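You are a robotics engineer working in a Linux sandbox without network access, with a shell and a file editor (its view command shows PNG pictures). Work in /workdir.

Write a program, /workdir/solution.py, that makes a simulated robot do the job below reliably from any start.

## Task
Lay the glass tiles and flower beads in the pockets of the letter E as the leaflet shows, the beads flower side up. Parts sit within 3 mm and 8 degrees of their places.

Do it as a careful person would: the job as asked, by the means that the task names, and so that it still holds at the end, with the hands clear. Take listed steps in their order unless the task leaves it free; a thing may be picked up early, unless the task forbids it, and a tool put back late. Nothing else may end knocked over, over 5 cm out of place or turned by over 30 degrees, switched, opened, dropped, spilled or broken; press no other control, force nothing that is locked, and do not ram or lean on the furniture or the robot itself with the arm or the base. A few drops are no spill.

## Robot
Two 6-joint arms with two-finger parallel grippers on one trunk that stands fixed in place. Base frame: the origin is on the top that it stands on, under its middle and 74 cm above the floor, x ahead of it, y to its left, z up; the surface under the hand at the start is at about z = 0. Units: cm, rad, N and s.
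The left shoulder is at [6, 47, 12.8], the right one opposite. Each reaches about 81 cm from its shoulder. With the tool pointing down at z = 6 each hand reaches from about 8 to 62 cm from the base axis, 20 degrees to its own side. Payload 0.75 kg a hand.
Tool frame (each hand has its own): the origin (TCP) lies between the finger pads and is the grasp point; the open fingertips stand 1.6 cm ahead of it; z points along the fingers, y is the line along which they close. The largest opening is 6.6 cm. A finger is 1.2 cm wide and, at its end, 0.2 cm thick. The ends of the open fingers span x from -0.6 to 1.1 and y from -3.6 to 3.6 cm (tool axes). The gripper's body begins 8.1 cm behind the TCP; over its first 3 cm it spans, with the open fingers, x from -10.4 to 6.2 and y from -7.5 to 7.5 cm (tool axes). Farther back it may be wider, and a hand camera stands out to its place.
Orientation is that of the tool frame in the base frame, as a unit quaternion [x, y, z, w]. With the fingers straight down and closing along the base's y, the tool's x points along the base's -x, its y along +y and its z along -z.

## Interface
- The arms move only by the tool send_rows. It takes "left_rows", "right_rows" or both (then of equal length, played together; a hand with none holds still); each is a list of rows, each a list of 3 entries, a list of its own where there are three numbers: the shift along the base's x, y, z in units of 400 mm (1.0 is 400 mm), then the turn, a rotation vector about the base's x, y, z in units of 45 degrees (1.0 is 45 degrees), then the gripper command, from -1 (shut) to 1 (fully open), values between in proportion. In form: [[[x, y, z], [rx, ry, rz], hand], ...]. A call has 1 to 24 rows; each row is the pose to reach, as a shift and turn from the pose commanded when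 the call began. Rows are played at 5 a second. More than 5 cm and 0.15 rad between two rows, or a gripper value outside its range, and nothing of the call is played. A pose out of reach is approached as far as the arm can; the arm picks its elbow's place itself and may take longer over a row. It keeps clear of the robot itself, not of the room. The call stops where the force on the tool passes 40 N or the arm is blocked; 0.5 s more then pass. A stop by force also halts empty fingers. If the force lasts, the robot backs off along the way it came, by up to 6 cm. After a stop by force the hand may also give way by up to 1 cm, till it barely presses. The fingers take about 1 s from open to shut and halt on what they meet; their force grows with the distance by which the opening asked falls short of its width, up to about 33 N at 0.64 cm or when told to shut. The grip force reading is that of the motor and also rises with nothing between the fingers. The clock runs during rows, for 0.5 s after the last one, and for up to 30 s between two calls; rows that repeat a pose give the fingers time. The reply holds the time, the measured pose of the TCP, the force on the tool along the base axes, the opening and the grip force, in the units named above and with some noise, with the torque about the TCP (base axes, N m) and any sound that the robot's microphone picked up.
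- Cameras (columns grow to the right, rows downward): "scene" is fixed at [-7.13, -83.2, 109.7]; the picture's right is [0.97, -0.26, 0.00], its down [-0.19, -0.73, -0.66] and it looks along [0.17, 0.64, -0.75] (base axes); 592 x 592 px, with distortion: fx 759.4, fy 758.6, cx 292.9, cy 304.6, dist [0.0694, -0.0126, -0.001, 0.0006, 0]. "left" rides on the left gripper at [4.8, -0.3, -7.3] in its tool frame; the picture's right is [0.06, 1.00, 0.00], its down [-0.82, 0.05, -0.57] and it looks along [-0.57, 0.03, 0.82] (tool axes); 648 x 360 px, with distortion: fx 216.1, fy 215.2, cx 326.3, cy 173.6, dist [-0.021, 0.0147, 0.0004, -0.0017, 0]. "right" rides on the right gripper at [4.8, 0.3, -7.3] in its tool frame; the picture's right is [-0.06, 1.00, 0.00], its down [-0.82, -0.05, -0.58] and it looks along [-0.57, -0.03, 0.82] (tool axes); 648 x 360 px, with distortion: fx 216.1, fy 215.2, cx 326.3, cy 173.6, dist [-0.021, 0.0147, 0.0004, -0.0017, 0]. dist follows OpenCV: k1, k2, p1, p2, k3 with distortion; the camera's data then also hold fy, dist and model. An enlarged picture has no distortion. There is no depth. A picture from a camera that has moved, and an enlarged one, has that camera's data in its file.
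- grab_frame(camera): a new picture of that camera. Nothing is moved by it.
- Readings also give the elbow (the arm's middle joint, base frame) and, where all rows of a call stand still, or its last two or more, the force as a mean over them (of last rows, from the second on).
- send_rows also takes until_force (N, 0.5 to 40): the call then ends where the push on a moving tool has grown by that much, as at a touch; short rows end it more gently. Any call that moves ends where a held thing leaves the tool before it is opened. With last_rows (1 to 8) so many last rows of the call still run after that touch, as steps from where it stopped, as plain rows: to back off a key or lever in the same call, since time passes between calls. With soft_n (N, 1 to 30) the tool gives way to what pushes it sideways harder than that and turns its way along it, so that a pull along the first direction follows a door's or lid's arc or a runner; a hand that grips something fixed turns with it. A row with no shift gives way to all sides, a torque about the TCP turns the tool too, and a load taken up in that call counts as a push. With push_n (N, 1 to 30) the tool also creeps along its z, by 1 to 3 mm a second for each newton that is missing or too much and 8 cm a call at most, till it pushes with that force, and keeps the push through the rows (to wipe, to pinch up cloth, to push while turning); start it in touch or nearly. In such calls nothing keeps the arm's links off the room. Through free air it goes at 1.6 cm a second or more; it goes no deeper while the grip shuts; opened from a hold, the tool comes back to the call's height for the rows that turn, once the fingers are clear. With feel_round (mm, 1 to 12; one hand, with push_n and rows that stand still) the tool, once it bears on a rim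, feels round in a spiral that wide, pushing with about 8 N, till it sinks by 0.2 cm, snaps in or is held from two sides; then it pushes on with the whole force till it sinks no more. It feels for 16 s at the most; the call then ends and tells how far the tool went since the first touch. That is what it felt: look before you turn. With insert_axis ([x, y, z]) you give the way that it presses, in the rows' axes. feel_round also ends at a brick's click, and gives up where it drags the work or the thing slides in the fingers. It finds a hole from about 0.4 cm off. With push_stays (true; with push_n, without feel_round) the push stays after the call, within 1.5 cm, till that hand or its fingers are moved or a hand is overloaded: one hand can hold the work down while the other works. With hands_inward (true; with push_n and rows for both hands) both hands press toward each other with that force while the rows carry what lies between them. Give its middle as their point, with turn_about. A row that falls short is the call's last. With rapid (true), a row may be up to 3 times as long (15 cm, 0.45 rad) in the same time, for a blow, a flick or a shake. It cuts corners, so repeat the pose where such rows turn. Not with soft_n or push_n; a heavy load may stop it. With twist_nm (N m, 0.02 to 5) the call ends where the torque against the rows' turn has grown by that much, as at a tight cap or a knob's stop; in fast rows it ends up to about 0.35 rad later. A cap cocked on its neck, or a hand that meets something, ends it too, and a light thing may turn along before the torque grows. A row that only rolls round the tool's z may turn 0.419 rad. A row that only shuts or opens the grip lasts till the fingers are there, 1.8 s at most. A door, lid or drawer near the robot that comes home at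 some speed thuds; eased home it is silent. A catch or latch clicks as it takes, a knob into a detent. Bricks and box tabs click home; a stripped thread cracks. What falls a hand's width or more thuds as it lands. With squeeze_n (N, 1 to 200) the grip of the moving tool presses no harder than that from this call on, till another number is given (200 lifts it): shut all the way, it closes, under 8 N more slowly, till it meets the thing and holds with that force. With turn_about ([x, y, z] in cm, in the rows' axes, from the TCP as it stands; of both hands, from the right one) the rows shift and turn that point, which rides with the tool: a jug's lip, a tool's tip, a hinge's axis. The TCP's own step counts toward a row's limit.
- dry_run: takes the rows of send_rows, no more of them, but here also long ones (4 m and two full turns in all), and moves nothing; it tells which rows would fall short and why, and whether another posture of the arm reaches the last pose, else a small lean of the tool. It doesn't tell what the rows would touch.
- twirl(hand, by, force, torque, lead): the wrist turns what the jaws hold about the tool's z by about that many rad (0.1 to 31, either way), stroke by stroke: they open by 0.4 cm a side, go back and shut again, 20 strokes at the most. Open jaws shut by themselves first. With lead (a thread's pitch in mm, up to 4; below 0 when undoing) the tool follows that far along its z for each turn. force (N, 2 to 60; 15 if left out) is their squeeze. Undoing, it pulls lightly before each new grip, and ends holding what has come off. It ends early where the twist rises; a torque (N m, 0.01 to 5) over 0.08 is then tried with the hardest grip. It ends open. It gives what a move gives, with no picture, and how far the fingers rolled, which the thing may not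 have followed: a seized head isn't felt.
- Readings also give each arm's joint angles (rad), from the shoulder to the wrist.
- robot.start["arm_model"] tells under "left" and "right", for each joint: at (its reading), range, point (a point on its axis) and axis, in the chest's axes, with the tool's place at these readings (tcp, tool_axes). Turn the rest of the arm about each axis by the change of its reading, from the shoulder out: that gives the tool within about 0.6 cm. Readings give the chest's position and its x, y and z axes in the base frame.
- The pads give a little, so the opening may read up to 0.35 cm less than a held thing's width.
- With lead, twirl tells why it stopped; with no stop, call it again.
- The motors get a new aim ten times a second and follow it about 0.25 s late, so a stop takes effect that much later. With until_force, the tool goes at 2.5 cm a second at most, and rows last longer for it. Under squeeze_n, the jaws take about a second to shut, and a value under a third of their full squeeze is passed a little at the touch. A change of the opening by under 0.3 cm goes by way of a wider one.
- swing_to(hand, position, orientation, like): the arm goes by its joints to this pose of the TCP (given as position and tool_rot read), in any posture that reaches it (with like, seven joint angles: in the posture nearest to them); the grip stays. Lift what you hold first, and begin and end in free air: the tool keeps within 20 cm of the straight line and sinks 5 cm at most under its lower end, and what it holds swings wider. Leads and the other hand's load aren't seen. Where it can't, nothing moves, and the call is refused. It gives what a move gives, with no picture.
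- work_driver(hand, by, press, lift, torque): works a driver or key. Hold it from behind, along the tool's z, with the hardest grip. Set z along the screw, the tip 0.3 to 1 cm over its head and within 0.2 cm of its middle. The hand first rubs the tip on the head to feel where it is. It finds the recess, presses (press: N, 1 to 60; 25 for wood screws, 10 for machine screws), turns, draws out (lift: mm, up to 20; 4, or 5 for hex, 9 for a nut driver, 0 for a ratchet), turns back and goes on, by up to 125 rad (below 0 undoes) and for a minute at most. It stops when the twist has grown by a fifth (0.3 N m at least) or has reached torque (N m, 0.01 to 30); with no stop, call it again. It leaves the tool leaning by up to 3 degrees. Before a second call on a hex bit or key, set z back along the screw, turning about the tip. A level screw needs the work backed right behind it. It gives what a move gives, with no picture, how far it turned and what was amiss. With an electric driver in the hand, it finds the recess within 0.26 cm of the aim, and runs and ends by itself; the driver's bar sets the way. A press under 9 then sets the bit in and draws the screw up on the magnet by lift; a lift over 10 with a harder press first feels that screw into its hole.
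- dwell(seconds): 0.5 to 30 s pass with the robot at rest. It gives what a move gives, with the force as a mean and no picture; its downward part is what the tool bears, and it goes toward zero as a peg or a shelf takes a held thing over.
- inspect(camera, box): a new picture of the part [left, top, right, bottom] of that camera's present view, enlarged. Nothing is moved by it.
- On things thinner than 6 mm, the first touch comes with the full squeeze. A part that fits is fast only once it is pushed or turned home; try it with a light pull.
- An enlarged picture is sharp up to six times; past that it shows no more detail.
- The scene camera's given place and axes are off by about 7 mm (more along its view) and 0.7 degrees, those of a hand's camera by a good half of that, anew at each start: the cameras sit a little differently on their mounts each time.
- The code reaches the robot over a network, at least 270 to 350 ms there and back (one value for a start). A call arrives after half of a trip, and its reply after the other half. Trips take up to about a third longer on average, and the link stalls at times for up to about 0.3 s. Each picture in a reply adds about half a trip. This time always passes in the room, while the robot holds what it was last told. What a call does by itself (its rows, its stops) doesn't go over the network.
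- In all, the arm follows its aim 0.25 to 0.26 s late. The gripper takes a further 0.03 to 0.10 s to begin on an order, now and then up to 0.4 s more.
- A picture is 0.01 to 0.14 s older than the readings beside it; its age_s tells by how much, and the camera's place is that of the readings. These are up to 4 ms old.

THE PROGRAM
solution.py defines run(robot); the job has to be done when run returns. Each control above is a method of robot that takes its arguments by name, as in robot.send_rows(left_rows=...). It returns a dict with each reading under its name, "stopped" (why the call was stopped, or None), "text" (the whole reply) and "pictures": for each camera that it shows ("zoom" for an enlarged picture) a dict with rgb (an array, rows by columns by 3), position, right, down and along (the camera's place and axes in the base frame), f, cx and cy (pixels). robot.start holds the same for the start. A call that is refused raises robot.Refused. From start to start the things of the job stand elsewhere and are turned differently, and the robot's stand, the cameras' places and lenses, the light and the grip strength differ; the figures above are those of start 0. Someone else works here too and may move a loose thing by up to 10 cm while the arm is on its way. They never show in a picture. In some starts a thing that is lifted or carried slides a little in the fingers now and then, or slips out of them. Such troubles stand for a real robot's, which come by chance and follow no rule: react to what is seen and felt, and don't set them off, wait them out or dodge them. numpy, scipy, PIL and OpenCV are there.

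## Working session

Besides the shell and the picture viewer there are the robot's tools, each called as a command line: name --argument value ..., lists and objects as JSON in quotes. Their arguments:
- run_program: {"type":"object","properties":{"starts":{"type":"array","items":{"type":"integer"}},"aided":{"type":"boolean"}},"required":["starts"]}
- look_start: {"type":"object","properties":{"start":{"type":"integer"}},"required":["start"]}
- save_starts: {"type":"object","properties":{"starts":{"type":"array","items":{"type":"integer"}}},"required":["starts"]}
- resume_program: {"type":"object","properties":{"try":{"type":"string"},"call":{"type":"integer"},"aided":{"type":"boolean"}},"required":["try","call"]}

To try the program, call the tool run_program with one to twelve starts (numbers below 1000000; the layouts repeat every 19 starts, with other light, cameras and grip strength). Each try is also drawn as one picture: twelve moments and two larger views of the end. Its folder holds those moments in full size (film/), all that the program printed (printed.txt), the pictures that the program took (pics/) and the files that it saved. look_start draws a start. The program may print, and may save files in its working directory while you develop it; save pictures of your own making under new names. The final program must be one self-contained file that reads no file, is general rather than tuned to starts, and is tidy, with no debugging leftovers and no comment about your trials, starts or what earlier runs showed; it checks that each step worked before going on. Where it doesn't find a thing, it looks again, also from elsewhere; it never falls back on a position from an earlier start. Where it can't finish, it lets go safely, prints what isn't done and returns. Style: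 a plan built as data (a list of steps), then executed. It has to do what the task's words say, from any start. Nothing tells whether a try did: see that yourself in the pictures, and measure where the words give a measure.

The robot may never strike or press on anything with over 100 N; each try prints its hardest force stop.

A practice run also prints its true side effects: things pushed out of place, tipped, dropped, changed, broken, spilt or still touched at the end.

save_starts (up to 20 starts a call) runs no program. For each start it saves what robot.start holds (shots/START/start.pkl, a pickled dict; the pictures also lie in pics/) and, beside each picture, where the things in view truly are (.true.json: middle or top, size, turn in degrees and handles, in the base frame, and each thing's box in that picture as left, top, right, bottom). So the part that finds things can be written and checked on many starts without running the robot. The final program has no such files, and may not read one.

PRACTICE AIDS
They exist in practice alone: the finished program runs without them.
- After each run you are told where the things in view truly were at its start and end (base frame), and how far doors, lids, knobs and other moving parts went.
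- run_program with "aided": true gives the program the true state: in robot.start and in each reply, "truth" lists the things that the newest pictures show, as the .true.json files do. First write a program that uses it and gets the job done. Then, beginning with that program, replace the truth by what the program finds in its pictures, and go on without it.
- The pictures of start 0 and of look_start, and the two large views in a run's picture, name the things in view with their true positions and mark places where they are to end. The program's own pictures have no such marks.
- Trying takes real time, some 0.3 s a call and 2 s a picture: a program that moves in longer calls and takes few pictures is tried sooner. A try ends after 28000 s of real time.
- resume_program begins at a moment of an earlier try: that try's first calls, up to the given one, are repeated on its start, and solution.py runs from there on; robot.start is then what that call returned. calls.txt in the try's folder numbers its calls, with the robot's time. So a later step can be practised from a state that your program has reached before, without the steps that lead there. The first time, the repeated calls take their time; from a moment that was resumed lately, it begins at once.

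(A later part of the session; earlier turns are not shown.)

View /workdir/pics/v.png

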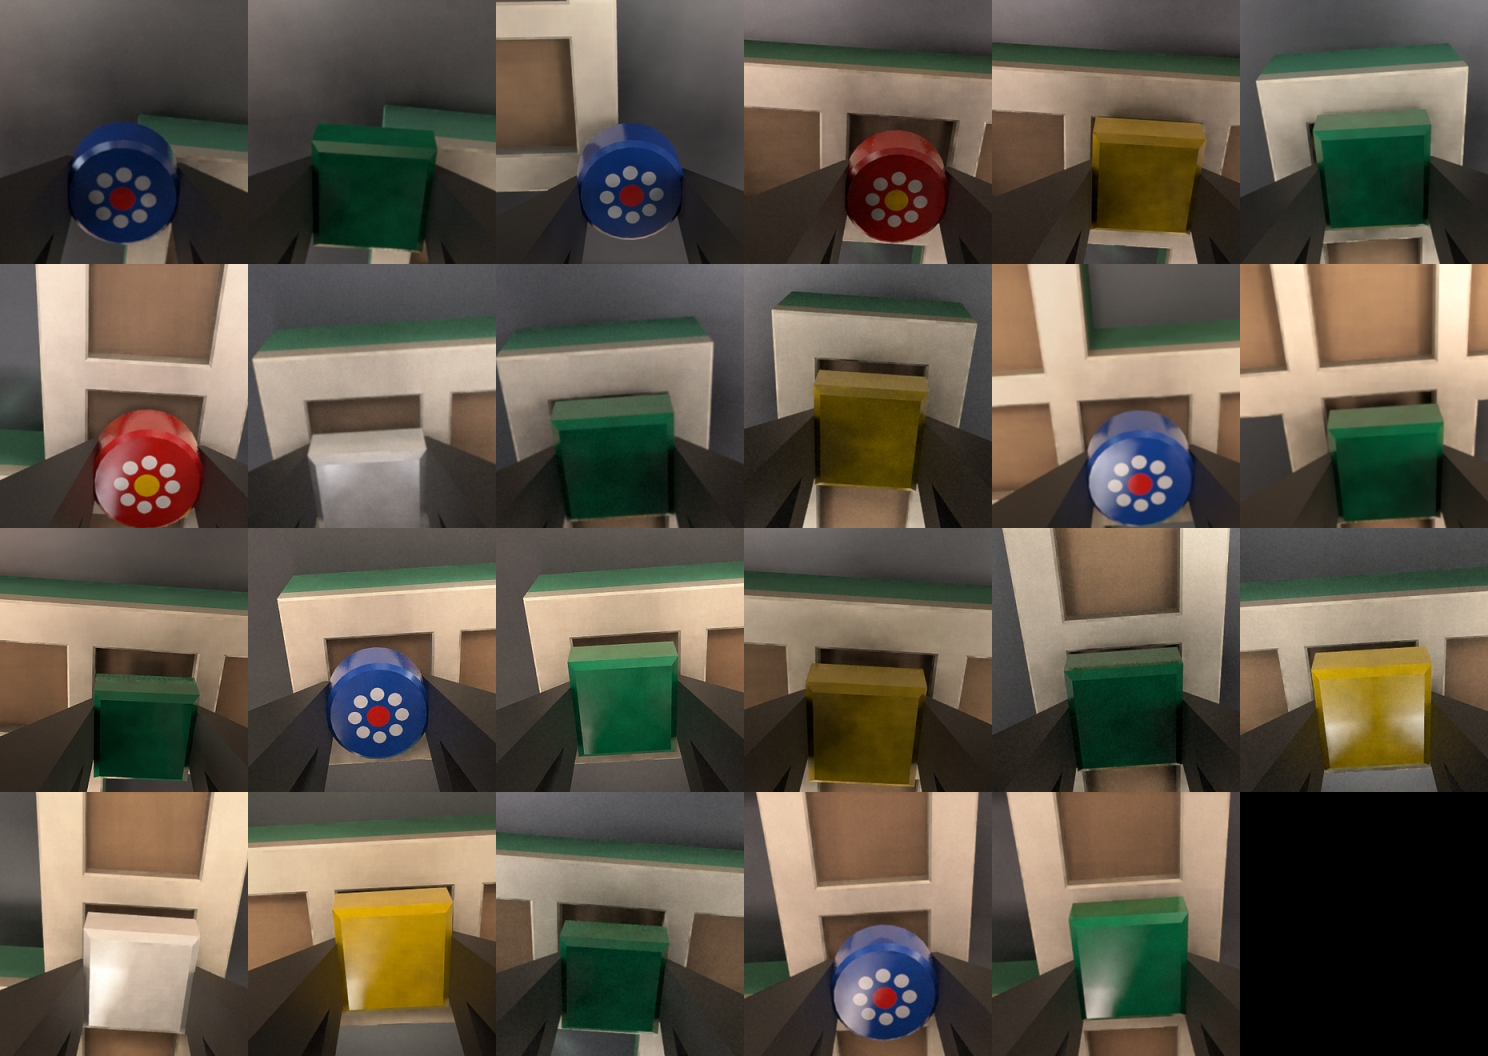

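```bash
cd /workdir; ls; ls dev; wc -l dev/*.py; cat dev/p0_head.py dev/p1_geom.py dev/p2_vision.py
```

```text
a1.py
a2.py
a3.py
a4.py
a5.py
dev
m1.py
mont.py
pics
runs
shots
solution.py
start0
e2.py
e3.py
e4.py
l0.py
l1.py
o1.pkl
p0_head.py
p1_geom.py
p2_vision.py
p3_models.py
p4_arm.py
t1.py
v1.py
   19 dev/e2.py
   22 dev/e3.py
   71 dev/e4.py
   69 dev/l0.py
   46 dev/l1.py
   11 dev/p0_head.py
   66 dev/p1_geom.py
  118 dev/p2_vision.py
   76 dev/p3_models.py
  149 dev/p4_arm.py
   30 dev/t1.py
    6 dev/v1.py
  683 total
"""Lay the tiles and flower beads into the pockets of the letter E.

Lengths are in cm, angles in rad, and poses are 4 x 4 matrices.
"""
from collections import namedtuple

import cv2
import numpy as np
from scipy.optimize import least_squares, linear_sum_assignment
from scipy.spatial.transform import Rotation


# ------------------------------------------------------------------ geometry

def pose(rot=np.eye(3), at=(0, 0, 0)):
    T = np.eye(4)
    T[:3, :3], T[:3, 3] = rot, at
    return T


def shift(x=0.0, y=0.0, z=0.0):
    return pose(at=(x, y, z))


def inv(T):
    return pose(T[:3, :3].T, -T[:3, :3].T @ T[:3, 3])


def carry(T, points):
    return np.asarray(points, float) @ T[:3, :3].T + T[:3, 3]


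def rot_y(a):
    return np.array([[np.cos(a), 0, np.sin(a)], [0, 1, 0], [-np.sin(a), 0, np.cos(a)]])


def rot_z(a):
    return np.array([[np.cos(a), -np.sin(a), 0], [np.sin(a), np.cos(a), 0], [0, 0, 1]])


def rotvec(R):
    return Rotation.from_matrix(R).as_rotvec()


def twist(v):
    """The pose of a shift v[:3] and a rotation vector v[3:]."""
    return pose(Rotation.from_rotvec(v[3:]).as_matrix(), v[:3])


def untwist(T):
    return np.r_[T[:3, 3], rotvec(T[:3, :3])]


def wrap(a, period=2 * np.pi):
    return (a + period / 2) % period - period / 2


def yaw_of(T):
    return np.arctan2(-T[0, 1], T[1, 1])


def tilt_of(T):
    return np.arccos(np.clip(T[2, 2], -1, 1))


def flat(x, y, z, yaw):
    return pose(rot_z(yaw), (x, y, z))


def pointing(at, yaw, lean=0.0):
    """A hand pointing down; with a lean it points towards its yaw and away from its camera."""
    return pose(rot_z(yaw) @ rot_y(np.pi - lean), at)


def grid(*axes):
    return np.stack(np.meshgrid(*axes, indexing='ij'), -1).reshape(-1, len(axes))


# ------------------------------------------------------------------ pictures and edge fitting

class Picture:
    """An undistorted picture with the pose of its camera."""

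    def __init__(self, data):
        self.rgb = np.ascontiguousarray(data['rgb'])
        self.f, self.centre = data['f'], np.array([data['cx'], data['cy']])
        axes = np.array([data['right'], data['down'], data['along']]).T
        self.pose = pose(Rotation.from_matrix(axes).as_matrix(), data['position'])
        self.log = cv2.GaussianBlur(np.log(self.rgb.astype(np.float32) + 15), (0, 0), 0.8)

    def pixels(self, points):
        """Pixels of points that are given in the camera's frame."""
        return points[..., :2] / np.maximum(points[..., 2:], 0.5) * self.f + self.centre

    def inside(self, uv, border=3):
        high, wide = self.rgb.shape[:2]
        return ((uv >= border) & (uv < [wide - border, high - border])).all(-1)

    def mask(self, bodies, grow=0):
        """Pixels covered by convex bodies, each given by its corners in the camera's frame."""
        mask = np.zeros(self.rgb.shape[:2], np.uint8)
        for corners in bodies:
            if corners[:, 2].min() > 0.5:
                cv2.fillConvexPoly(mask, cv2.convexHull(np.round(self.pixels(corners)).astype(np.int32)), 1)
        return cv2.dilate(mask, np.ones((2 * grow + 1,) * 2, np.uint8))


def sample(image, uv):
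    """Values of an image at an array of pixels."""
    rows = np.asarray(uv, np.float32).reshape(-1, 2)
    padded = np.resize(rows, (len(rows) // 512 + 1, 512, 2))
    values = cv2.remap(image, padded, None, cv2.INTER_LINEAR, borderMode=cv2.BORDER_REPLICATE)
    return values.reshape(-1, *image.shape[2:])[:len(rows)].reshape(*uv.shape[:-1], *image.shape[2:])


def along(corners, step, margin, closed=True):
    """Points on a polyline as rows of position and direction."""
    corners = np.asarray(corners, float)
    rows = []
    for a, b in zip(corners, np.roll(corners, -1, 0) if closed else corners[1:]):
        length = np.linalg.norm(b - a)
        count = max(int(length / step), 1)
        spots = np.linspace(margin, length - margin, count) if count > 1 else [length / 2]
        rows += [np.r_[a + (b - a) * s / length, (b - a) / length] for s in spots]
    return np.array(rows)


def project_edges(pic, poses, edges):
    """Camera-frame points, pixels and picture normals of edge points, for one pose or many."""
    turn = np.swapaxes(poses[..., :3, :3], -1, -2)
    points = edges[:, :3] @ turn + poses[..., None, :3, 3]
    uv = pic.pixels(points)
    step = pic.pixels(points + 0.01 * edges[:, 3:] @ turn) - uv
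    normal = step[..., ::-1] * [-1, 1] / (np.linalg.norm(step, axis=-1, keepdims=True) + 1e-9)
    return points, uv, normal


def contrast(before, after, sided):
    """Strength of an edge. A sided one must be brighter on its left; any other only has to differ."""
    step = before - after
    return 0.7 * step[..., 2] + 0.3 * step[..., 1] if sided else np.sqrt((step ** 2).mean(-1))


def score_poses(pic, poses, edges, reach, cap, sided=False, hidden=None):
    """Mean edge strength, capped per point, for each of many poses in the camera's frame."""
    image = cv2.GaussianBlur(pic.log, (0, 0), 0.5 * reach)
    scores = []
    for first in range(0, len(poses), 2000):
        _, uv, normal = project_edges(pic, poses[first:first + 2000], edges)
        strength = contrast(sample(image, uv - reach * normal), sample(image, uv + reach * normal), sided)
        seen = pic.inside(uv) if hidden is None else pic.inside(uv) & (sample(hidden, uv) == 0)
        scores.append(np.where(seen, np.tanh(strength / cap), 0.2).mean(1))
    return np.concatenate(scores)


Fit = namedtuple('Fit', 'pose found share spread')


def fit_edges(pic, start, model, sigma, ranges, floor, sided=False, hidden=None, prior=None):
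    """Pull a model's pose in the camera's frame onto the picture's edges.

    model(pose) gives the edge points that face the camera. sigma says how far each of the six
    freedoms, in the axes of the prior pose, is expected to stray from that pose.
    """
    T, prior = start, start if prior is None else prior
    stiffness = np.diag(1 / np.square(sigma))
    for reach in ranges:
        points, uv, normal = project_edges(pic, T, model(T))
        seen = pic.inside(uv) & (points[:, 2] > 1)
        if hidden is not None:
            seen &= sample(hidden, uv) == 0
        if seen.sum() < 8:
            return Fit(T, 0, 0.0, np.full(6, np.inf))
        points, uv, normal = points[seen], uv[seen], normal[seen]
        steps = np.arange(-reach - 1.5, reach + 1.6, 0.5)
        profile = sample(pic.log, uv[:, None] + steps[:, None] * normal[:, None])
        strength, steps = contrast(profile[:, :-4], profile[:, 4:], sided), steps[3:-3]
        low, mid, high = strength[:, :-2], strength[:, 1:-1], strength[:, 2:]
        peaks = np.where((mid >= low) & (mid >= high) & (mid > floor), np.tanh(mid / (4 * floor)) + 0.2 * mid, 0)
        best = np.arange(len(uv)), np.argmax(peaks * np.exp(-(steps / reach) ** 2), 1)
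        bend = np.minimum(low[best] + high[best] - 2 * mid[best], -1e-6)
        offset = steps[best[1]] + np.clip(0.25 * (low[best] - high[best]) / bend, -0.25, 0.25)
        found = peaks[best] > 0
        pull = pic.f / points[:, 2:] * np.c_[normal, -(normal * points[:, :2]).sum(1) / points[:, 2]]
        J = np.c_[pull @ prior[:3, :3], np.cross(points - T[:3, 3], pull) @ prior[:3, :3]]
        away, move = untwist(inv(prior) @ T), np.zeros(6)
        for width in (0.6, 0.4, 0.3, 0.25, 0.25):
            weight = found / (1 + ((offset - J @ move) / (width * reach)) ** 2) ** 2 / (0.4 * reach) ** 2
            information = J.T @ (J * weight[:, None]) + stiffness
            move = np.linalg.solve(information, J.T @ (weight * offset) - stiffness @ away)
        local = inv(prior) @ T
        T = prior @ pose(twist(move)[:3, :3] @ local[:3, :3], local[:3, 3] + move[:3])
    on_edge = found & (np.abs(offset - J @ move) < 1.0)
    return Fit(T, int(on_edge.sum()), on_edge.mean(), np.sqrt(np.diag(np.linalg.inv(information))))
```

```bash
cd /workdir; cat dev/p3_models.py dev/p4_arm.py
```

```text
# ------------------------------------------------------------------ the letter

SQUARE = np.array([(-1, -1, 0), (1, -1, 0), (1, 1, 0), (-1, 1, 0)], float)
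POCKETS = [(row, col) for row in range(7) for col in range(4) if col == 0 or row % 3 == 0]
LETTER_TOP, POCKET_HALF, POCKET_DEPTH = 2.5, 1.2, 0.4
OUTLINE = np.array([(-6.6, -11.1, 0), (6.6, -11.1, 0), (6.6, -6.9, 0), (-2.4, -6.9, 0), (-2.4, -2.1, 0),
                    (6.6, -2.1, 0), (6.6, 2.1, 0), (-2.4, 2.1, 0), (-2.4, 6.9, 0), (6.6, 6.9, 0),
                    (6.6, 11.1, 0), (-6.6, 11.1, 0)])


def pocket_at(pocket):
    """The middle of a pocket's rim in the letter's frame, whose origin is the middle of its top."""
    return np.array([-4.5 + 3 * pocket[1], 9.0 - 3 * pocket[0], 0])


LETTER_EDGES = np.vstack([along(OUTLINE, 0.3, 0.2)]
                         + [along(pocket_at(p) + POCKET_HALF * SQUARE[::-1], 0.3, 0.25) for p in POCKETS])


def letter_edges(T):
    """The top face's edges whose wall is turned away from the camera: these are the crisp ones."""
    outward = np.cross(LETTER_EDGES[:, 3:], [0, 0, 1])
    return LETTER_EDGES[((LETTER_EDGES[:, :3] - inv(T)[:3, 3]) * outward).sum(1) > 0]


def fit_letter(pic, guess, doubt, hidden=None):
    """The letter's pose in the camera's frame, looked for within doubt cm of a guess."""
    aim = inv(guess) @ pose(at=(0, -0.2 * guess[2, 3], guess[2, 3]))
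    pivot = shift(*np.clip(aim[:2, 3], [-6, -10], [6, 10]))
    per_cm = pic.f / np.linalg.norm((guess @ pivot)[:3, 3])
    step = max(0.2, doubt / 10)
    spots = np.arange(-doubt, doubt + 0.01, step)
    turns = np.radians([0] if doubt < 0.7 else [-6, -3, 0, 3, 6])
    poses = np.array([guess @ pivot @ flat(*g) @ inv(pivot) for g in grid(spots, spots, [0], turns)])
    scores = score_poses(pic, poses, LETTER_EDGES[::3], max(1.5, 0.8 * step * per_cm), 0.4, True, hidden)
    fits = []
    for _ in range(1 if doubt < 0.7 else 4):
        start = poses[np.argmax(scores)]
        scores[np.linalg.norm(poses[:, :3, 3] - start[:3, 3], axis=1) < 0.6] = -1
        wide = [max(3, r * per_cm) for r in (0.45, 0.3, 0.2)]
        rough = fit_edges(pic, start, lambda T: LETTER_EDGES, [2, 2, 1, .08, .08, .1], wide, 0.1, True, hidden)
        fits.append(fit_edges(pic, rough.pose, letter_edges, [2, 2, 1, .08, .08, .1],
                              (max(3, 0.12 * per_cm), 3, 2, 2), 0.1, True, hidden))
    return max(fits, key=lambda fit: fit.found * fit.share)


# ------------------------------------------------------------------ the fingers
# The tip frame has the tool's axes and lies in the middle between the two fingertips.

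TIP = shift(0.45, 0, 1.55)


def finger_outline(width):
    """Both fingertips' outline as the hand's camera sees it, with the background on the left."""
    line = np.array([(0.8, 0.81, -1.5), (0.5, 0.146, 0), (0.5, 0, 0), (-0.5, 0, 0), (-1.05, 0.156, -1.5)])
    line[:, 1] += width / 2 - 0.02
    return np.vstack([along(side, 0.08, 0.06, closed=False) for side in (line[::-1], line * [1, -1, 1])])


def finger_bodies(width):
    """Corners of the two fingers."""
    corners = np.array([(0.5, 0, 0), (-0.5, 0, 0), (0.5, 0.15, 0), (-0.5, 0.15, 0),
                        (1.4, 2.2, -4.5), (1.4, 0.47, -4.5), (-2.15, 0.47, -4.5), (-2.15, 2.2, -4.5)])
    corners[:, 1] += width / 2
    return [corners, corners * [1, -1, 1]]


def fit_fingers(pic, guess, width):
    """The tip frame in the camera's frame, from the fingertips' outline."""
    edges = finger_outline(width)
    spots = np.arange(-1.2, 1.21, 0.12)
    poses = np.array([shift(*g) @ guess for g in grid(spots, spots, spots[::2])])
    start = poses[np.argmax(score_poses(pic, poses, edges[::3], 0.012 * pic.f, 0.5, True))]
    return fit_edges(pic, start, lambda T: edges, [1, 1, 1, .004, .004, .006], (12, 8, 5, 3, 2), 0.08, True)


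# ------------------------------------------------------------------ the arms

UPPER_ARM, FOREARM, HAND, ELBOW_BEND = 30.59, 30.0, 19.97, 0.196
JOINT_LOW = np.array([-2.9, -1.7, ELBOW_BEND + 0.3, -2.9, 0.3, -2.9])
JOINT_HIGH = np.array([2.9, 1.19, 3.05, 2.9, 2.15, 2.9])
WIDEST, SHUT = 6.6, 0.0
WIDE_BOX, CLOSE_BOX = [114, 0, 534, 233], [204, 55, 444, 188]


class Arm:
    """One arm. Poses are those of the tip frame, corrected by the arm's calibration."""

    def __init__(self, robot, side):
        self.robot, self.side, self.sign = robot, side, 1 if side == 'right' else -1
        self.reading = robot.start
        model, chest = robot.start['arm_model'][side], np.array(robot.start['chest position'])
        self.shoulder = chest + model['point'][1]
        tool = pose(Rotation.from_matrix(np.transpose(model['tool_axes'])).as_matrix(), chest + model['tcp'])
        self.tool_in_camera = inv(Picture(robot.start['pictures'][side]).pose) @ tool
        self.tip_in_camera = self.tool_in_camera @ TIP
        self.errors = np.zeros(12)
        self.slack = np.zeros(6)
        self.aimed_axes = tool[:3, :3]
        self.opening = WIDEST

    # kinematics

    def forward(self, q):
        waist, upper, fore = rot_z(self.sign * q[0]), q[1] + ELBOW_BEND, q[1] + q[2]
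        R = waist @ rot_y(fore) @ rot_z(self.sign * q[3]) @ rot_y(q[4]) @ rot_z(self.sign * q[5])
        wrist = UPPER_ARM * rot_y(upper)[:, 2] + FOREARM * rot_y(fore)[:, 2]
        return pose(R, self.shoulder + waist @ wrist + HAND * R[:, 2])

    def joints(self, tool):
        x, y, z = wrist = tool[:3, 3] - HAND * tool[:3, 2] - self.shoulder
        waist = np.arctan2(y, x)
        elbow = np.arccos(np.clip((wrist @ wrist - UPPER_ARM ** 2 - FOREARM ** 2) / (2 * UPPER_ARM * FOREARM), -1, 1))
        upper = np.arctan2(np.hypot(x, y), z) - np.arctan2(FOREARM * np.sin(elbow), UPPER_ARM + FOREARM * np.cos(elbow))
        M = (rot_z(waist) @ rot_y(upper + elbow)).T @ tool[:3, :3]
        return np.array([self.sign * waist, upper - ELBOW_BEND, elbow + ELBOW_BEND, self.sign * np.arctan2(M[1, 2], M[0, 2]),
                         np.arccos(M[2, 2]), self.sign * np.arctan2(M[2, 1], -M[2, 0])])

    def tip_from(self, tool, errors=None):
        """Where the fingertips truly are when the tool is read at this pose."""
        errors = self.errors if errors is None else errors
        q = self.joints(tool)
        return self.forward(q + errors[:6]) @ inv(self.forward(q)) @ tool @ TIP @ twist(errors[6:])

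    def tool_for(self, tip):
        tool = tip @ inv(TIP)
        for _ in range(3):
            tool = tip @ inv(self.tip_from(tool)) @ tool
        return tool

    def reaches(self, tip):
        q = self.joints(tip @ inv(TIP @ twist(self.errors[6:]))) - self.errors[:6]
        return bool(np.all((q > JOINT_LOW) & (q < JOINT_HIGH)))

    # readings

    def tool(self):
        return pose(Rotation.from_quat(self.reading[self.side + '_tool_rot']).as_matrix(),
                    self.reading[self.side + '_position'])

    def tip(self):
        return self.tip_from(self.tool())

    def width(self):
        return self.reading[self.side + '_grip_width']

    def look(self, box):
        """An enlarged picture from the hand's camera, with its calibrated pose."""
        pic = Picture(self.robot.inspect(camera=self.side, box=list(box))['pictures']['zoom'])
        pic.tool = pic.pose @ self.tool_in_camera
        pic.tip = self.tip_from(pic.tool)
        pic.pose = pic.tip @ inv(self.tip_in_camera)
        pic.fingers = [carry(self.tip_in_camera, body) for body in finger_bodies(self.width())]
        return pic

    # motion

    def dead_band(self, tool):
        """How far each joint trails its aim because of friction."""
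        out = np.linalg.norm((tool[:3, 3] - self.shoulder)[:2])
        return np.array([2.0, 0.3 * out, 7.0, 2.5, 3.0, 2.0]) / 1000

    def aim(self):
        return pose(self.aimed_axes, self.forward(self.joints(self.tool()) + self.slack)[:3, 3])

    def rows(self, aims, opening):
        base, grip = self.aim(), 2 * opening / WIDEST - 1
        return [[((T[:3, 3] - base[:3, 3]) / 40).tolist(), (rotvec(T[:3, :3] @ base[:3, :3].T) / (np.pi / 4)).tolist(), grip]
                for T in aims]

    def send(self, aims, **options):
        """Play tool poses, and keep track of where in its dead band each joint stands."""
        before, last, slack = self.joints(self.tool()), self.aim(), self.slack
        first = self.joints(last)
        self.reading = self.robot.send_rows(**{self.side + '_rows': self.rows(aims, self.opening)}, **options)
        band = self.dead_band(self.tool())
        if np.abs(self.joints(aims[-1]) - first).max() < 0.15:
            slack = np.clip(slack + self.joints(aims[-1]) - first - (self.joints(self.tool()) - before), -band, band)
        else:
            for a, b in zip([last] + aims, aims):
                slack = np.clip(slack + self.joints(b) - self.joints(a), -band, band)
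        self.slack, self.aimed_axes = slack, aims[-1][:3, :3]
        if np.linalg.norm(rotvec(self.aimed_axes @ self.tool()[:3, :3].T)) > 0.07:
            self.aimed_axes, self.slack = self.tool()[:3, :3], np.zeros(6)
        return self.reading['stopped']

    def step(self, tip, turn=True, **options):
        """A short straight move; without turn the hand keeps the axes that it was last told."""
        start, goal = self.aim(), self.tool_for(tip)
        now = self.joints(self.tool())
        axes = goal[:3, :3] @ self.tool()[:3, :3].T @ start[:3, :3] if turn else start[:3, :3]
        band, aim, wanted = self.dead_band(goal), pose(axes, goal[:3, 3]), (goal @ TIP)[:3, 3]
        bias = now + self.slack - self.joints(start)
        miss = (self.forward(now) @ TIP)[:3, 3] - (self.tool() @ TIP)[:3, 3]
        for _ in range(40):
            asked = self.joints(aim) + bias
            aim[:3, 3] += 0.8 * (wanted + miss - (self.forward(np.clip(now, asked - band, asked + band)) @ TIP)[:3, 3])
        aims = between(start, aim, 2.5)
        return self.send(aims + aims[-1:], **options)

    def follow(self, tips):
        """Move along a chain of tip poses."""
        aims = [self.tool_for(tip) for tip in tips + tips[-1:]]
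        while aims:
            rows = [self.aim()]
            while aims and len(rows) < 21:
                rows += between(rows[-1], aims.pop(0), 4.9)
            stopped = self.send(rows[1:25])
            if stopped:
                return stopped
        return None

    def grip(self, opening, **options):
        self.opening = opening
        return self.send([self.aim()] * 2, **options)


def between(a, b, longest):
    """Evenly spaced poses after a, up to b."""
    move, turn = b[:3, 3] - a[:3, 3], rotvec(b[:3, :3] @ a[:3, :3].T)
    count = int(max(np.linalg.norm(move) / longest, np.linalg.norm(turn) / 0.148)) + 1
    return [pose(Rotation.from_rotvec(turn * s).as_matrix() @ a[:3, :3], a[:3, 3] + move * s)
            for s in np.arange(1, count + 1) / count]
```

```bash
cd /workdir; cat dev/e4.py; cat dev/t1.py; cat dev/v1.py; cat mont.py
```

```text
import pickle
LOG=[]
def polar(arm,T):
    d=T[:3,3]-arm.shoulder; psi=np.arctan2(d[1],d[0]); yaw=yaw_of(T)
    z=rot_z(-yaw)@T[:3,2]
    return np.array([np.hypot(d[0],d[1]),psi,T[2,3],wrap(yaw-psi),np.arctan2(z[0],-z[2])])
def unpolar(arm,v): return pointing([arm.shoulder[0]+v[0]*np.cos(v[1]),arm.shoulder[1]+v[0]*np.sin(v[1]),v[2]],v[1]+v[3],v[4])
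def go(arm,T,h=7):
    a,b=polar(arm,arm.tip()),polar(arm,T); pts=[a]
    if a[2]<h-1: pts.append(a*[1,1,0,1,1]+[0,0,h,0,0])
    if b[2]<h-1: pts.append(b*[1,1,0,1,1]+[0,0,h,0,0])
    pts.append(b); tips=[]
    for u,v in zip(pts,pts[1:]):
        d=v-u; n=int(max(np.linalg.norm([d[0],d[1]*max(u[0],v[0]),d[2]])/4.4,np.hypot(d[1]+d[3],d[4])/0.14))+1
        tips+=[unpolar(arm,u+d*k/n) for k in range(1,n+1)]
    s=arm.follow(tips)
    if s: print('stopped',s)
    return (arm.tip()-T)[:3,3]
def shot(arm,box,tag,**kw):
    pic=arm.look(box)
    LOG.append(dict(tag=tag,side=arm.side,rgb=pic.rgb,f=pic.f,centre=pic.centre,pose=pic.pose,tool=pic.tool,tip=pic.tip,tic=arm.tip_in_camera,width=arm.width(),errors=arm.errors.copy(),**kw))
    return pic
def run(robot):
    np.set_printoptions(precision=2,suppress=True,linewidth=200)
    arms=[Arm(robot,s) for s in ('left','right')]
    th=robot.start['truth']; e=[t for t in th if 'letter' in t['name']][0]
    E=flat(*e['centre'][:2],2.5,np.radians(e['yaw']))
    park=lambda a: go(a,unpolar(a,[25,0,20,0,0]))
    park(arms[1])
    for arm in arms:
        d=E[:2,3]-arm.shoulder[:2]; psi=np.arctan2(d[1],d[0]); rho=min(np.linalg.norm(d),54)
        obs=[];tics=[]
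        for r,z,y in ((rho,11,0),(rho-4,9,-0.8*arm.sign),(rho,7,0.8*arm.sign)):
            print('go',go(arm,unpolar(arm,[r,psi,z,y,0])))
            pic=shot(arm,WIDE_BOX,'cal')
            f=fit_fingers(pic,arm.tool_in_camera@TIP,arm.width())
            if f.share>0.75: tics.append(untwist(inv(arm.tool_in_camera@TIP)@f.pose))
            fe=fit_letter(pic,inv(pic.pose)@E,2.5,pic.mask([carry(f.pose,b) for b in finger_bodies(arm.width())],3))
            print(arm.side,f.share,f.pose[:3,3],fe.found,fe.share,untwist(inv(E)@pic.pose@fe.pose)*[1,1,1,57,57,57])
            if fe.share>0.7: obs.append((pic.tool,fe.pose))
        arm.tip_in_camera=arm.tool_in_camera@TIP@twist(np.median(tics,0))
        sig=np.array([.008,.008,.008,.025,.025,.07,.1,.1,.1,.006,.006,.006])
        def res(x): return np.concatenate([untwist(inv(E)@arm.tip_from(t,x)@inv(arm.tip_in_camera)@e)/[.08,.08,.05,.003,.003,.008] for t,e in obs]+[x/sig])
        o=least_squares(res,np.zeros(12),x_scale=sig); arm.errors=o.x
        print('cal',o.x[:6]*1000,o.x[6:9],o.x[9:]*1000,'res',o.fun[:-12])
        parts=[t for t in th if t['size'][0]<3 and t['centre'][1]*arm.sign<-3 and 20<np.linalg.norm(np.array(t['centre'][:2])-arm.shoulder[:2])<52 and 10<t['centre'][0]<E[0,3]+8 and abs(t['centre'][1]-E[1,3])>11]
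        parts.sort(key=lambda t:'bead' not in t['name'])
        for t in parts[:1]+parts[-2:]:
            c=np.array(t['centre']); d=c[:2]-arm.shoulder[:2]; psi=np.arctan2(d[1],d[0])
            yaw=psi+wrap(np.radians(t['yaw'])-psi,np.pi/2)
            arm.opening=WIDEST
            print('look',go(arm,pointing([*(c[:2]+2*d/np.linalg.norm(d)),9],psi))); shot(arm,WIDE_BOX,'first',truth=t)
            arm.opening=3.8
            print('pre',go(arm,pointing(c+[0,0,2.4],yaw),3)); shot(arm,CLOSE_BOX,'pre',truth=t)
            for h in (1.0,0.1,-0.1,-0.1):
                G=pointing(c+[0,0,h],yaw); arm.step(G,turn=False); print('  step',h,(arm.tip()-G)[:3,3],arm.slack*1000)
            shot(arm,CLOSE_BOX,'down',truth=t)
            arm.grip(SHUT); print('grip',arm.width(),arm.reading[arm.side+'_grasp_force'],(arm.tip()-G)[:3,3])
            arm.step(shift(z=4)@G,turn=False); shot(arm,CLOSE_BOX,'held',truth=t); print('held',arm.width())
            if arm.width()>1.5:
                k=min(POCKETS,key=lambda p:abs(np.linalg.norm(carry(E,pocket_at(p))[:2]-arm.shoulder[:2])-50)+5*(p[0]==0)+5*(p[0]==6))
                P=carry(E,pocket_at(k)); y=psi+wrap(yaw_of(E)-psi,np.pi/2)
                print('over',go(arm,pointing(P+[0,0,2.0],y))); shot(arm,WIDE_BOX,'over',truth=t)
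                for h in (1.1,0.8,0.8,0.8):
                    H=pointing(P+[0,0,h],y); arm.step(H,turn=False); print('  step',h,(arm.tip()-H)[:3,3],arm.slack*1000)
                shot(arm,CLOSE_BOX,'low',truth=t)
                go(arm,shift(z=1.7)@G); arm.step(shift(z=0.3)@G,turn=False); arm.step(G,turn=False)
            arm.grip(3.8); arm.step(shift(z=4)@G,turn=False)
        park(arm)
    pickle.dump(LOG,open('log.pkl','wb'))
    robot.inspect(camera='scene',box=[0,0,592,592])
import pickle,sys,time
for p in ('p0_head','p1_geom','p2_vision','p3_models'): exec(open(f'/workdir/dev/{p}.py').read())
sys.path.insert(0,'/workdir')
from mont import mont
np.set_printoptions(precision=2,suppress=True,linewidth=200)
def draw(pic,T,edges,im=None,col=(255,0,255)):
    im=pic.rgb[...,::-1].copy() if im is None else im
    P=carry(T,edges[:,:3])
    for u in pic.pixels(P[P[:,2]>1]):
        if abs(u).max()<2000: cv2.circle(im,(int(u[0]*16),int(u[1]*16)),10,col,-1,cv2.LINE_AA,4)
    return im
if __name__=='__main__':
  ims=[]
  for run in ('runs/005_start4','runs/005_start23','runs/004_start4'):
    for e in pickle.load(open(run+'/log.pkl','rb')):
        if e['kind']!='pic' or e['tag'][:4]=='step': continue
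        s=e['side']; r=e['r']; w=r[s+'_grip_width']
        if w<1: continue
        pic=Picture(e['pic'])
        tool=pose(Rotation.from_quat(r[s+'_tool_rot']).as_matrix(),r[s+'_position'])
        g=inv(pic.pose)@tool@TIP
        t=time.time(); f=fit_fingers(pic,g,w); t1=time.time()-t
        im=draw(pic,f.pose,finger_outline(w)); msg=''
        if e['tag']=='pose':
            t=time.time()
            fe=fit_letter(pic,inv(pic.pose)@flat(30.7,-1.6,2.5,np.radians(-93)),1.5,pic.mask([carry(f.pose,b) for b in finger_bodies(w)],3))
            draw(pic,fe.pose,letter_edges(fe.pose),im,(0,255,0)); msg=(fe.found,round(fe.share,2),(pic.pose@fe.pose)[:3,3],round(time.time()-t,2))
        print(run[-2:],s,w,f.found,'%.2f'%f.share,f.pose[:3,3],untwist(inv(g)@f.pose)*[1,1,1,57,57,57],'%.2f'%t1,msg)
        ims.append(im)
  mont(ims[1::5],'pics/v.png',2,1)
import pickle,sys,glob,cv2,numpy as np
sys.path.insert(0,'/workdir')
from mont import mont
L=[e for r in sorted(glob.glob('runs/007_*')) for e in pickle.load(open(r+'/log.pkl','rb'))]
tag=sys.argv[1]; sel=[e for e in L if e['tag']==tag]; print(len(sel))
mont([e['rgb'][:330,170:480,::-1].copy() for e in sel[::2]],'pics/v.png',6,0.8)
import sys,cv2,numpy as np
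def mont(files,out,cols=2,scale=1.0,label=True):
    ims=[]
    for f in files:
        im=cv2.imread(f) if isinstance(f,str) else f
        if scale!=1: im=cv2.resize(im,None,fx=scale,fy=scale,interpolation=cv2.INTER_AREA if scale<1 else cv2.INTER_CUBIC)
        if label and isinstance(f,str): cv2.putText(im,f.split('/')[-1][:-4],(3,14),0,0.5,(255,0,255),1)
        ims.append(im)
    h=max(i.shape[0] for i in ims); w=max(i.shape[1] for i in ims)
    rows=(len(ims)+cols-1)//cols
    M=np.zeros((rows*h,cols*w,3),np.uint8)
    for k,im in enumerate(ims):
        M[k//cols*h:k//cols*h+im.shape[0],k%cols*w:k%cols*w+im.shape[1]]=im
    cv2.imwrite(out,M)
if __name__=='__main__':
    mont(sys.argv[3:],'/workdir/pics/v.png',int(sys.argv[1]),float(sys.argv[2]))
```

View /workdir/start0/pics/000_scene.png

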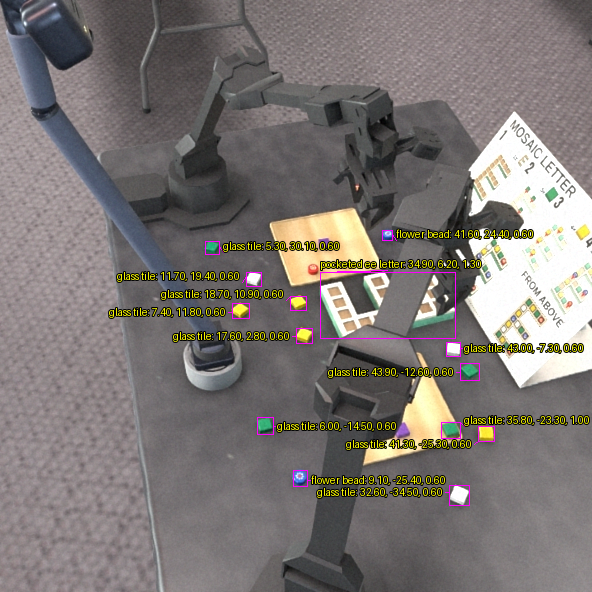

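```bash
cd /workdir; ls runs/007_start4 runs/007_start4/pics | head -80; ls shots/0 shots/0/pics; python3 -c "
import json;d=json.load(open('shots/0/pics/000_scene.true.json'));print(json.dumps(d)[:2500])"; python3 mont.py 3 0.8 runs/007_start{1,4,5,9,12,15}/pics/*scene*zoom* 2>/dev/null | head
```

```text
runs/007_start4:
calls.txt
film
film.png
log.pkl
pics
printed.txt
solution.py

runs/007_start4/pics:
000_left.json
000_left.png
000_right.json
000_right.png
000_scene.json
000_scene.png
004_zoom.json
004_zoom.png
006_zoom.json
006_zoom.png
009_zoom.json
009_zoom.png
011_zoom.json
011_zoom.png
014_zoom.json
014_zoom.png
020_zoom.json
020_zoom.png
023_zoom.json
023_zoom.png
026_zoom.json
026_zoom.png
032_zoom.json
032_zoom.png
041_zoom.json
041_zoom.png
043_zoom.json
043_zoom.png
049_zoom.json
049_zoom.png
053_zoom.json
053_zoom.png
055_zoom.json
055_zoom.png
062_zoom.json
062_zoom.png
071_zoom.json
071_zoom.png
073_zoom.json
073_zoom.png
079_zoom.json
079_zoom.png
082_zoom.json
082_zoom.png
085_zoom.json
085_zoom.png
091_zoom.json
091_zoom.png
102_zoom.json
102_zoom.png
104_zoom.json
104_zoom.png
107_zoom.json
107_zoom.png
109_zoom.json
109_zoom.png
111_zoom.json
111_zoom.png
117_zoom.json
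117_zoom.png
121_zoom.json
121_zoom.png
123_zoom.json
123_zoom.png
129_zoom.json
129_zoom.png
137_zoom.json
137_zoom.png
139_zoom.json
139_zoom.png
shots/0:
pics
start.pkl

shots/0/pics:
000_left.json
000_left.png
000_left.true.json
000_right.json
000_right.png
000_right.true.json
000_scene.json
000_scene.png
000_scene.true.json
{"time_s": 0.0, "things": [{"name": "pocketed ee letter", "centre": [34.9, 6.2, 1.3], "size": [13.2, 22.2, 2.5], "yaw": 92.0, "tilt": 0, "foot_top_z": [0.0, 2.5], "box": [320, 272, 455, 338]}, {"name": "glass tile", "centre": [49.9, 27.9, 0.6], "size": [2.2, 2.2, 1.2], "yaw": -94.0, "tilt": 0, "foot_top_z": [0.0, 1.2]}, {"name": "glass tile", "centre": [7.4, 11.8, 0.6], "size": [2.2, 2.2, 1.2], "yaw": 34.0, "tilt": 0, "foot_top_z": [0.0, 1.2], "box": [232, 303, 249, 318]}, {"name": "glass tile", "centre": [5.3, 30.1, 0.6], "size": [2.2, 2.2, 1.2], "yaw": -34.0, "tilt": 0, "foot_top_z": [0.0, 1.2], "box": [205, 241, 219, 254]}, {"name": "flower bead", "centre": [40.0, 40.0, 0.6], "size": [2.2, 2.2, 1.2], "yaw": 62.0, "tilt": 0, "foot_top_z": [0.0, 1.2]}, {"name": "glass tile", "centre": [11.7, 19.4, 0.6], "size": [2.2, 2.2, 1.2], "yaw": -35.0, "tilt": 0, "foot_top_z": [0.0, 1.2], "box": [246, 272, 261, 286]}, {"name": "glass tile", "centre": [18.7, 10.9, 0.6], "size": [2.2, 2.2, 1.2], "yaw": 106.0, "tilt": 0, "foot_top_z": [0.0, 1.2], "box": [290, 296, 306, 310]}, {"name": "flower bead", "centre": [41.6, 24.4, 0.6], "size": [2.2, 2.2, 1.2], "yaw": 133.0, "tilt": 0, "foot_top_z": [0.0, 1.2], "box": [382, 230, 392, 240]}, {"name": "glass tile", "centre": [43.0, -7.3, 0.6], "size": [2.2, 2.2, 1.2], "yaw": -26.0, "tilt": 0, "foot_top_z": [0.0, 1.2], "box": [446, 342, 460, 356]}, {"name": "glass tile", "centre": [6.0, -14.5, 0.6], "size": [2.2, 2.2, 1.2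], "yaw": -180.0, "tilt": 0, "foot_top_z": [0.0, 1.2], "box": [257, 417, 273, 434]}, {"name": "flower bead", "centre": [9.1, -25.4, 0.6], "size": [2.2, 2.2, 1.2], "yaw": -110.0, "tilt": 0, "foot_top_z": [0.0, 1.2], "box": [293, 470, 307, 486]}, {"name": "glass tile", "centre": [41.3, -25.3, 0.6], "size": [2.2, 2.2, 1.2], "yaw": 72.0, "tilt": 0, "foot_top_z": [0.0, 1.2], "box": [478, 426, 494, 441]}, {"name": "glass tile", "centre": [32.6, -34.5, 0.6], "size": [2.2, 2.2, 1.2], "yaw": 47.0, "tilt": 0, "foot_top_z": [0.0, 1.2], "box": [449, 485, 469, 505]}, {"name": "glass tile", "centre": [43.9, -12.6, 0.6], "size": [2.2, 2.2, 1.2], "yaw": -72.0, "tilt": 0, "foot_top_z": [0.0, 1.2], "box": [460, 363, 479, 380]}, {"name": "glass tile", "centre": [17.6, 2.8, 0.6], "size": [2.2, 2.2, 1.2], "yaw": 50.0, "tilt": 0, "foot_top_z": [0.0, 1.2], "box": [296, 328, 312, 343]}, {"name": "glass tile", "centre": [35.8, -23.3, 1.0], "size": [2.2, 2.2, 1.2], "yaw": -179.0, "tilt": 0, "foot_top_z": [0.4, 1.6], "box": [441, 422, 460, 
```

```bash
cd /workdir; fs=""; for s in 1 4 5 9 12 15 17 30; do fs="$fs $(ls runs/007_start$s/pics/*zoom.png | tail -1)"; done; python3 mont.py 4 0.75 $fs; echo $fs
```

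```text
runs/007_start1/pics/190_zoom.png runs/007_start4/pics/191_zoom.png runs/007_start5/pics/178_zoom.png runs/007_start9/pics/179_zoom.png runs/007_start12/pics/191_zoom.png runs/007_start15/pics/179_zoom.png runs/007_start17/pics/191_zoom.png runs/007_start30/pics/190_zoom.png
```

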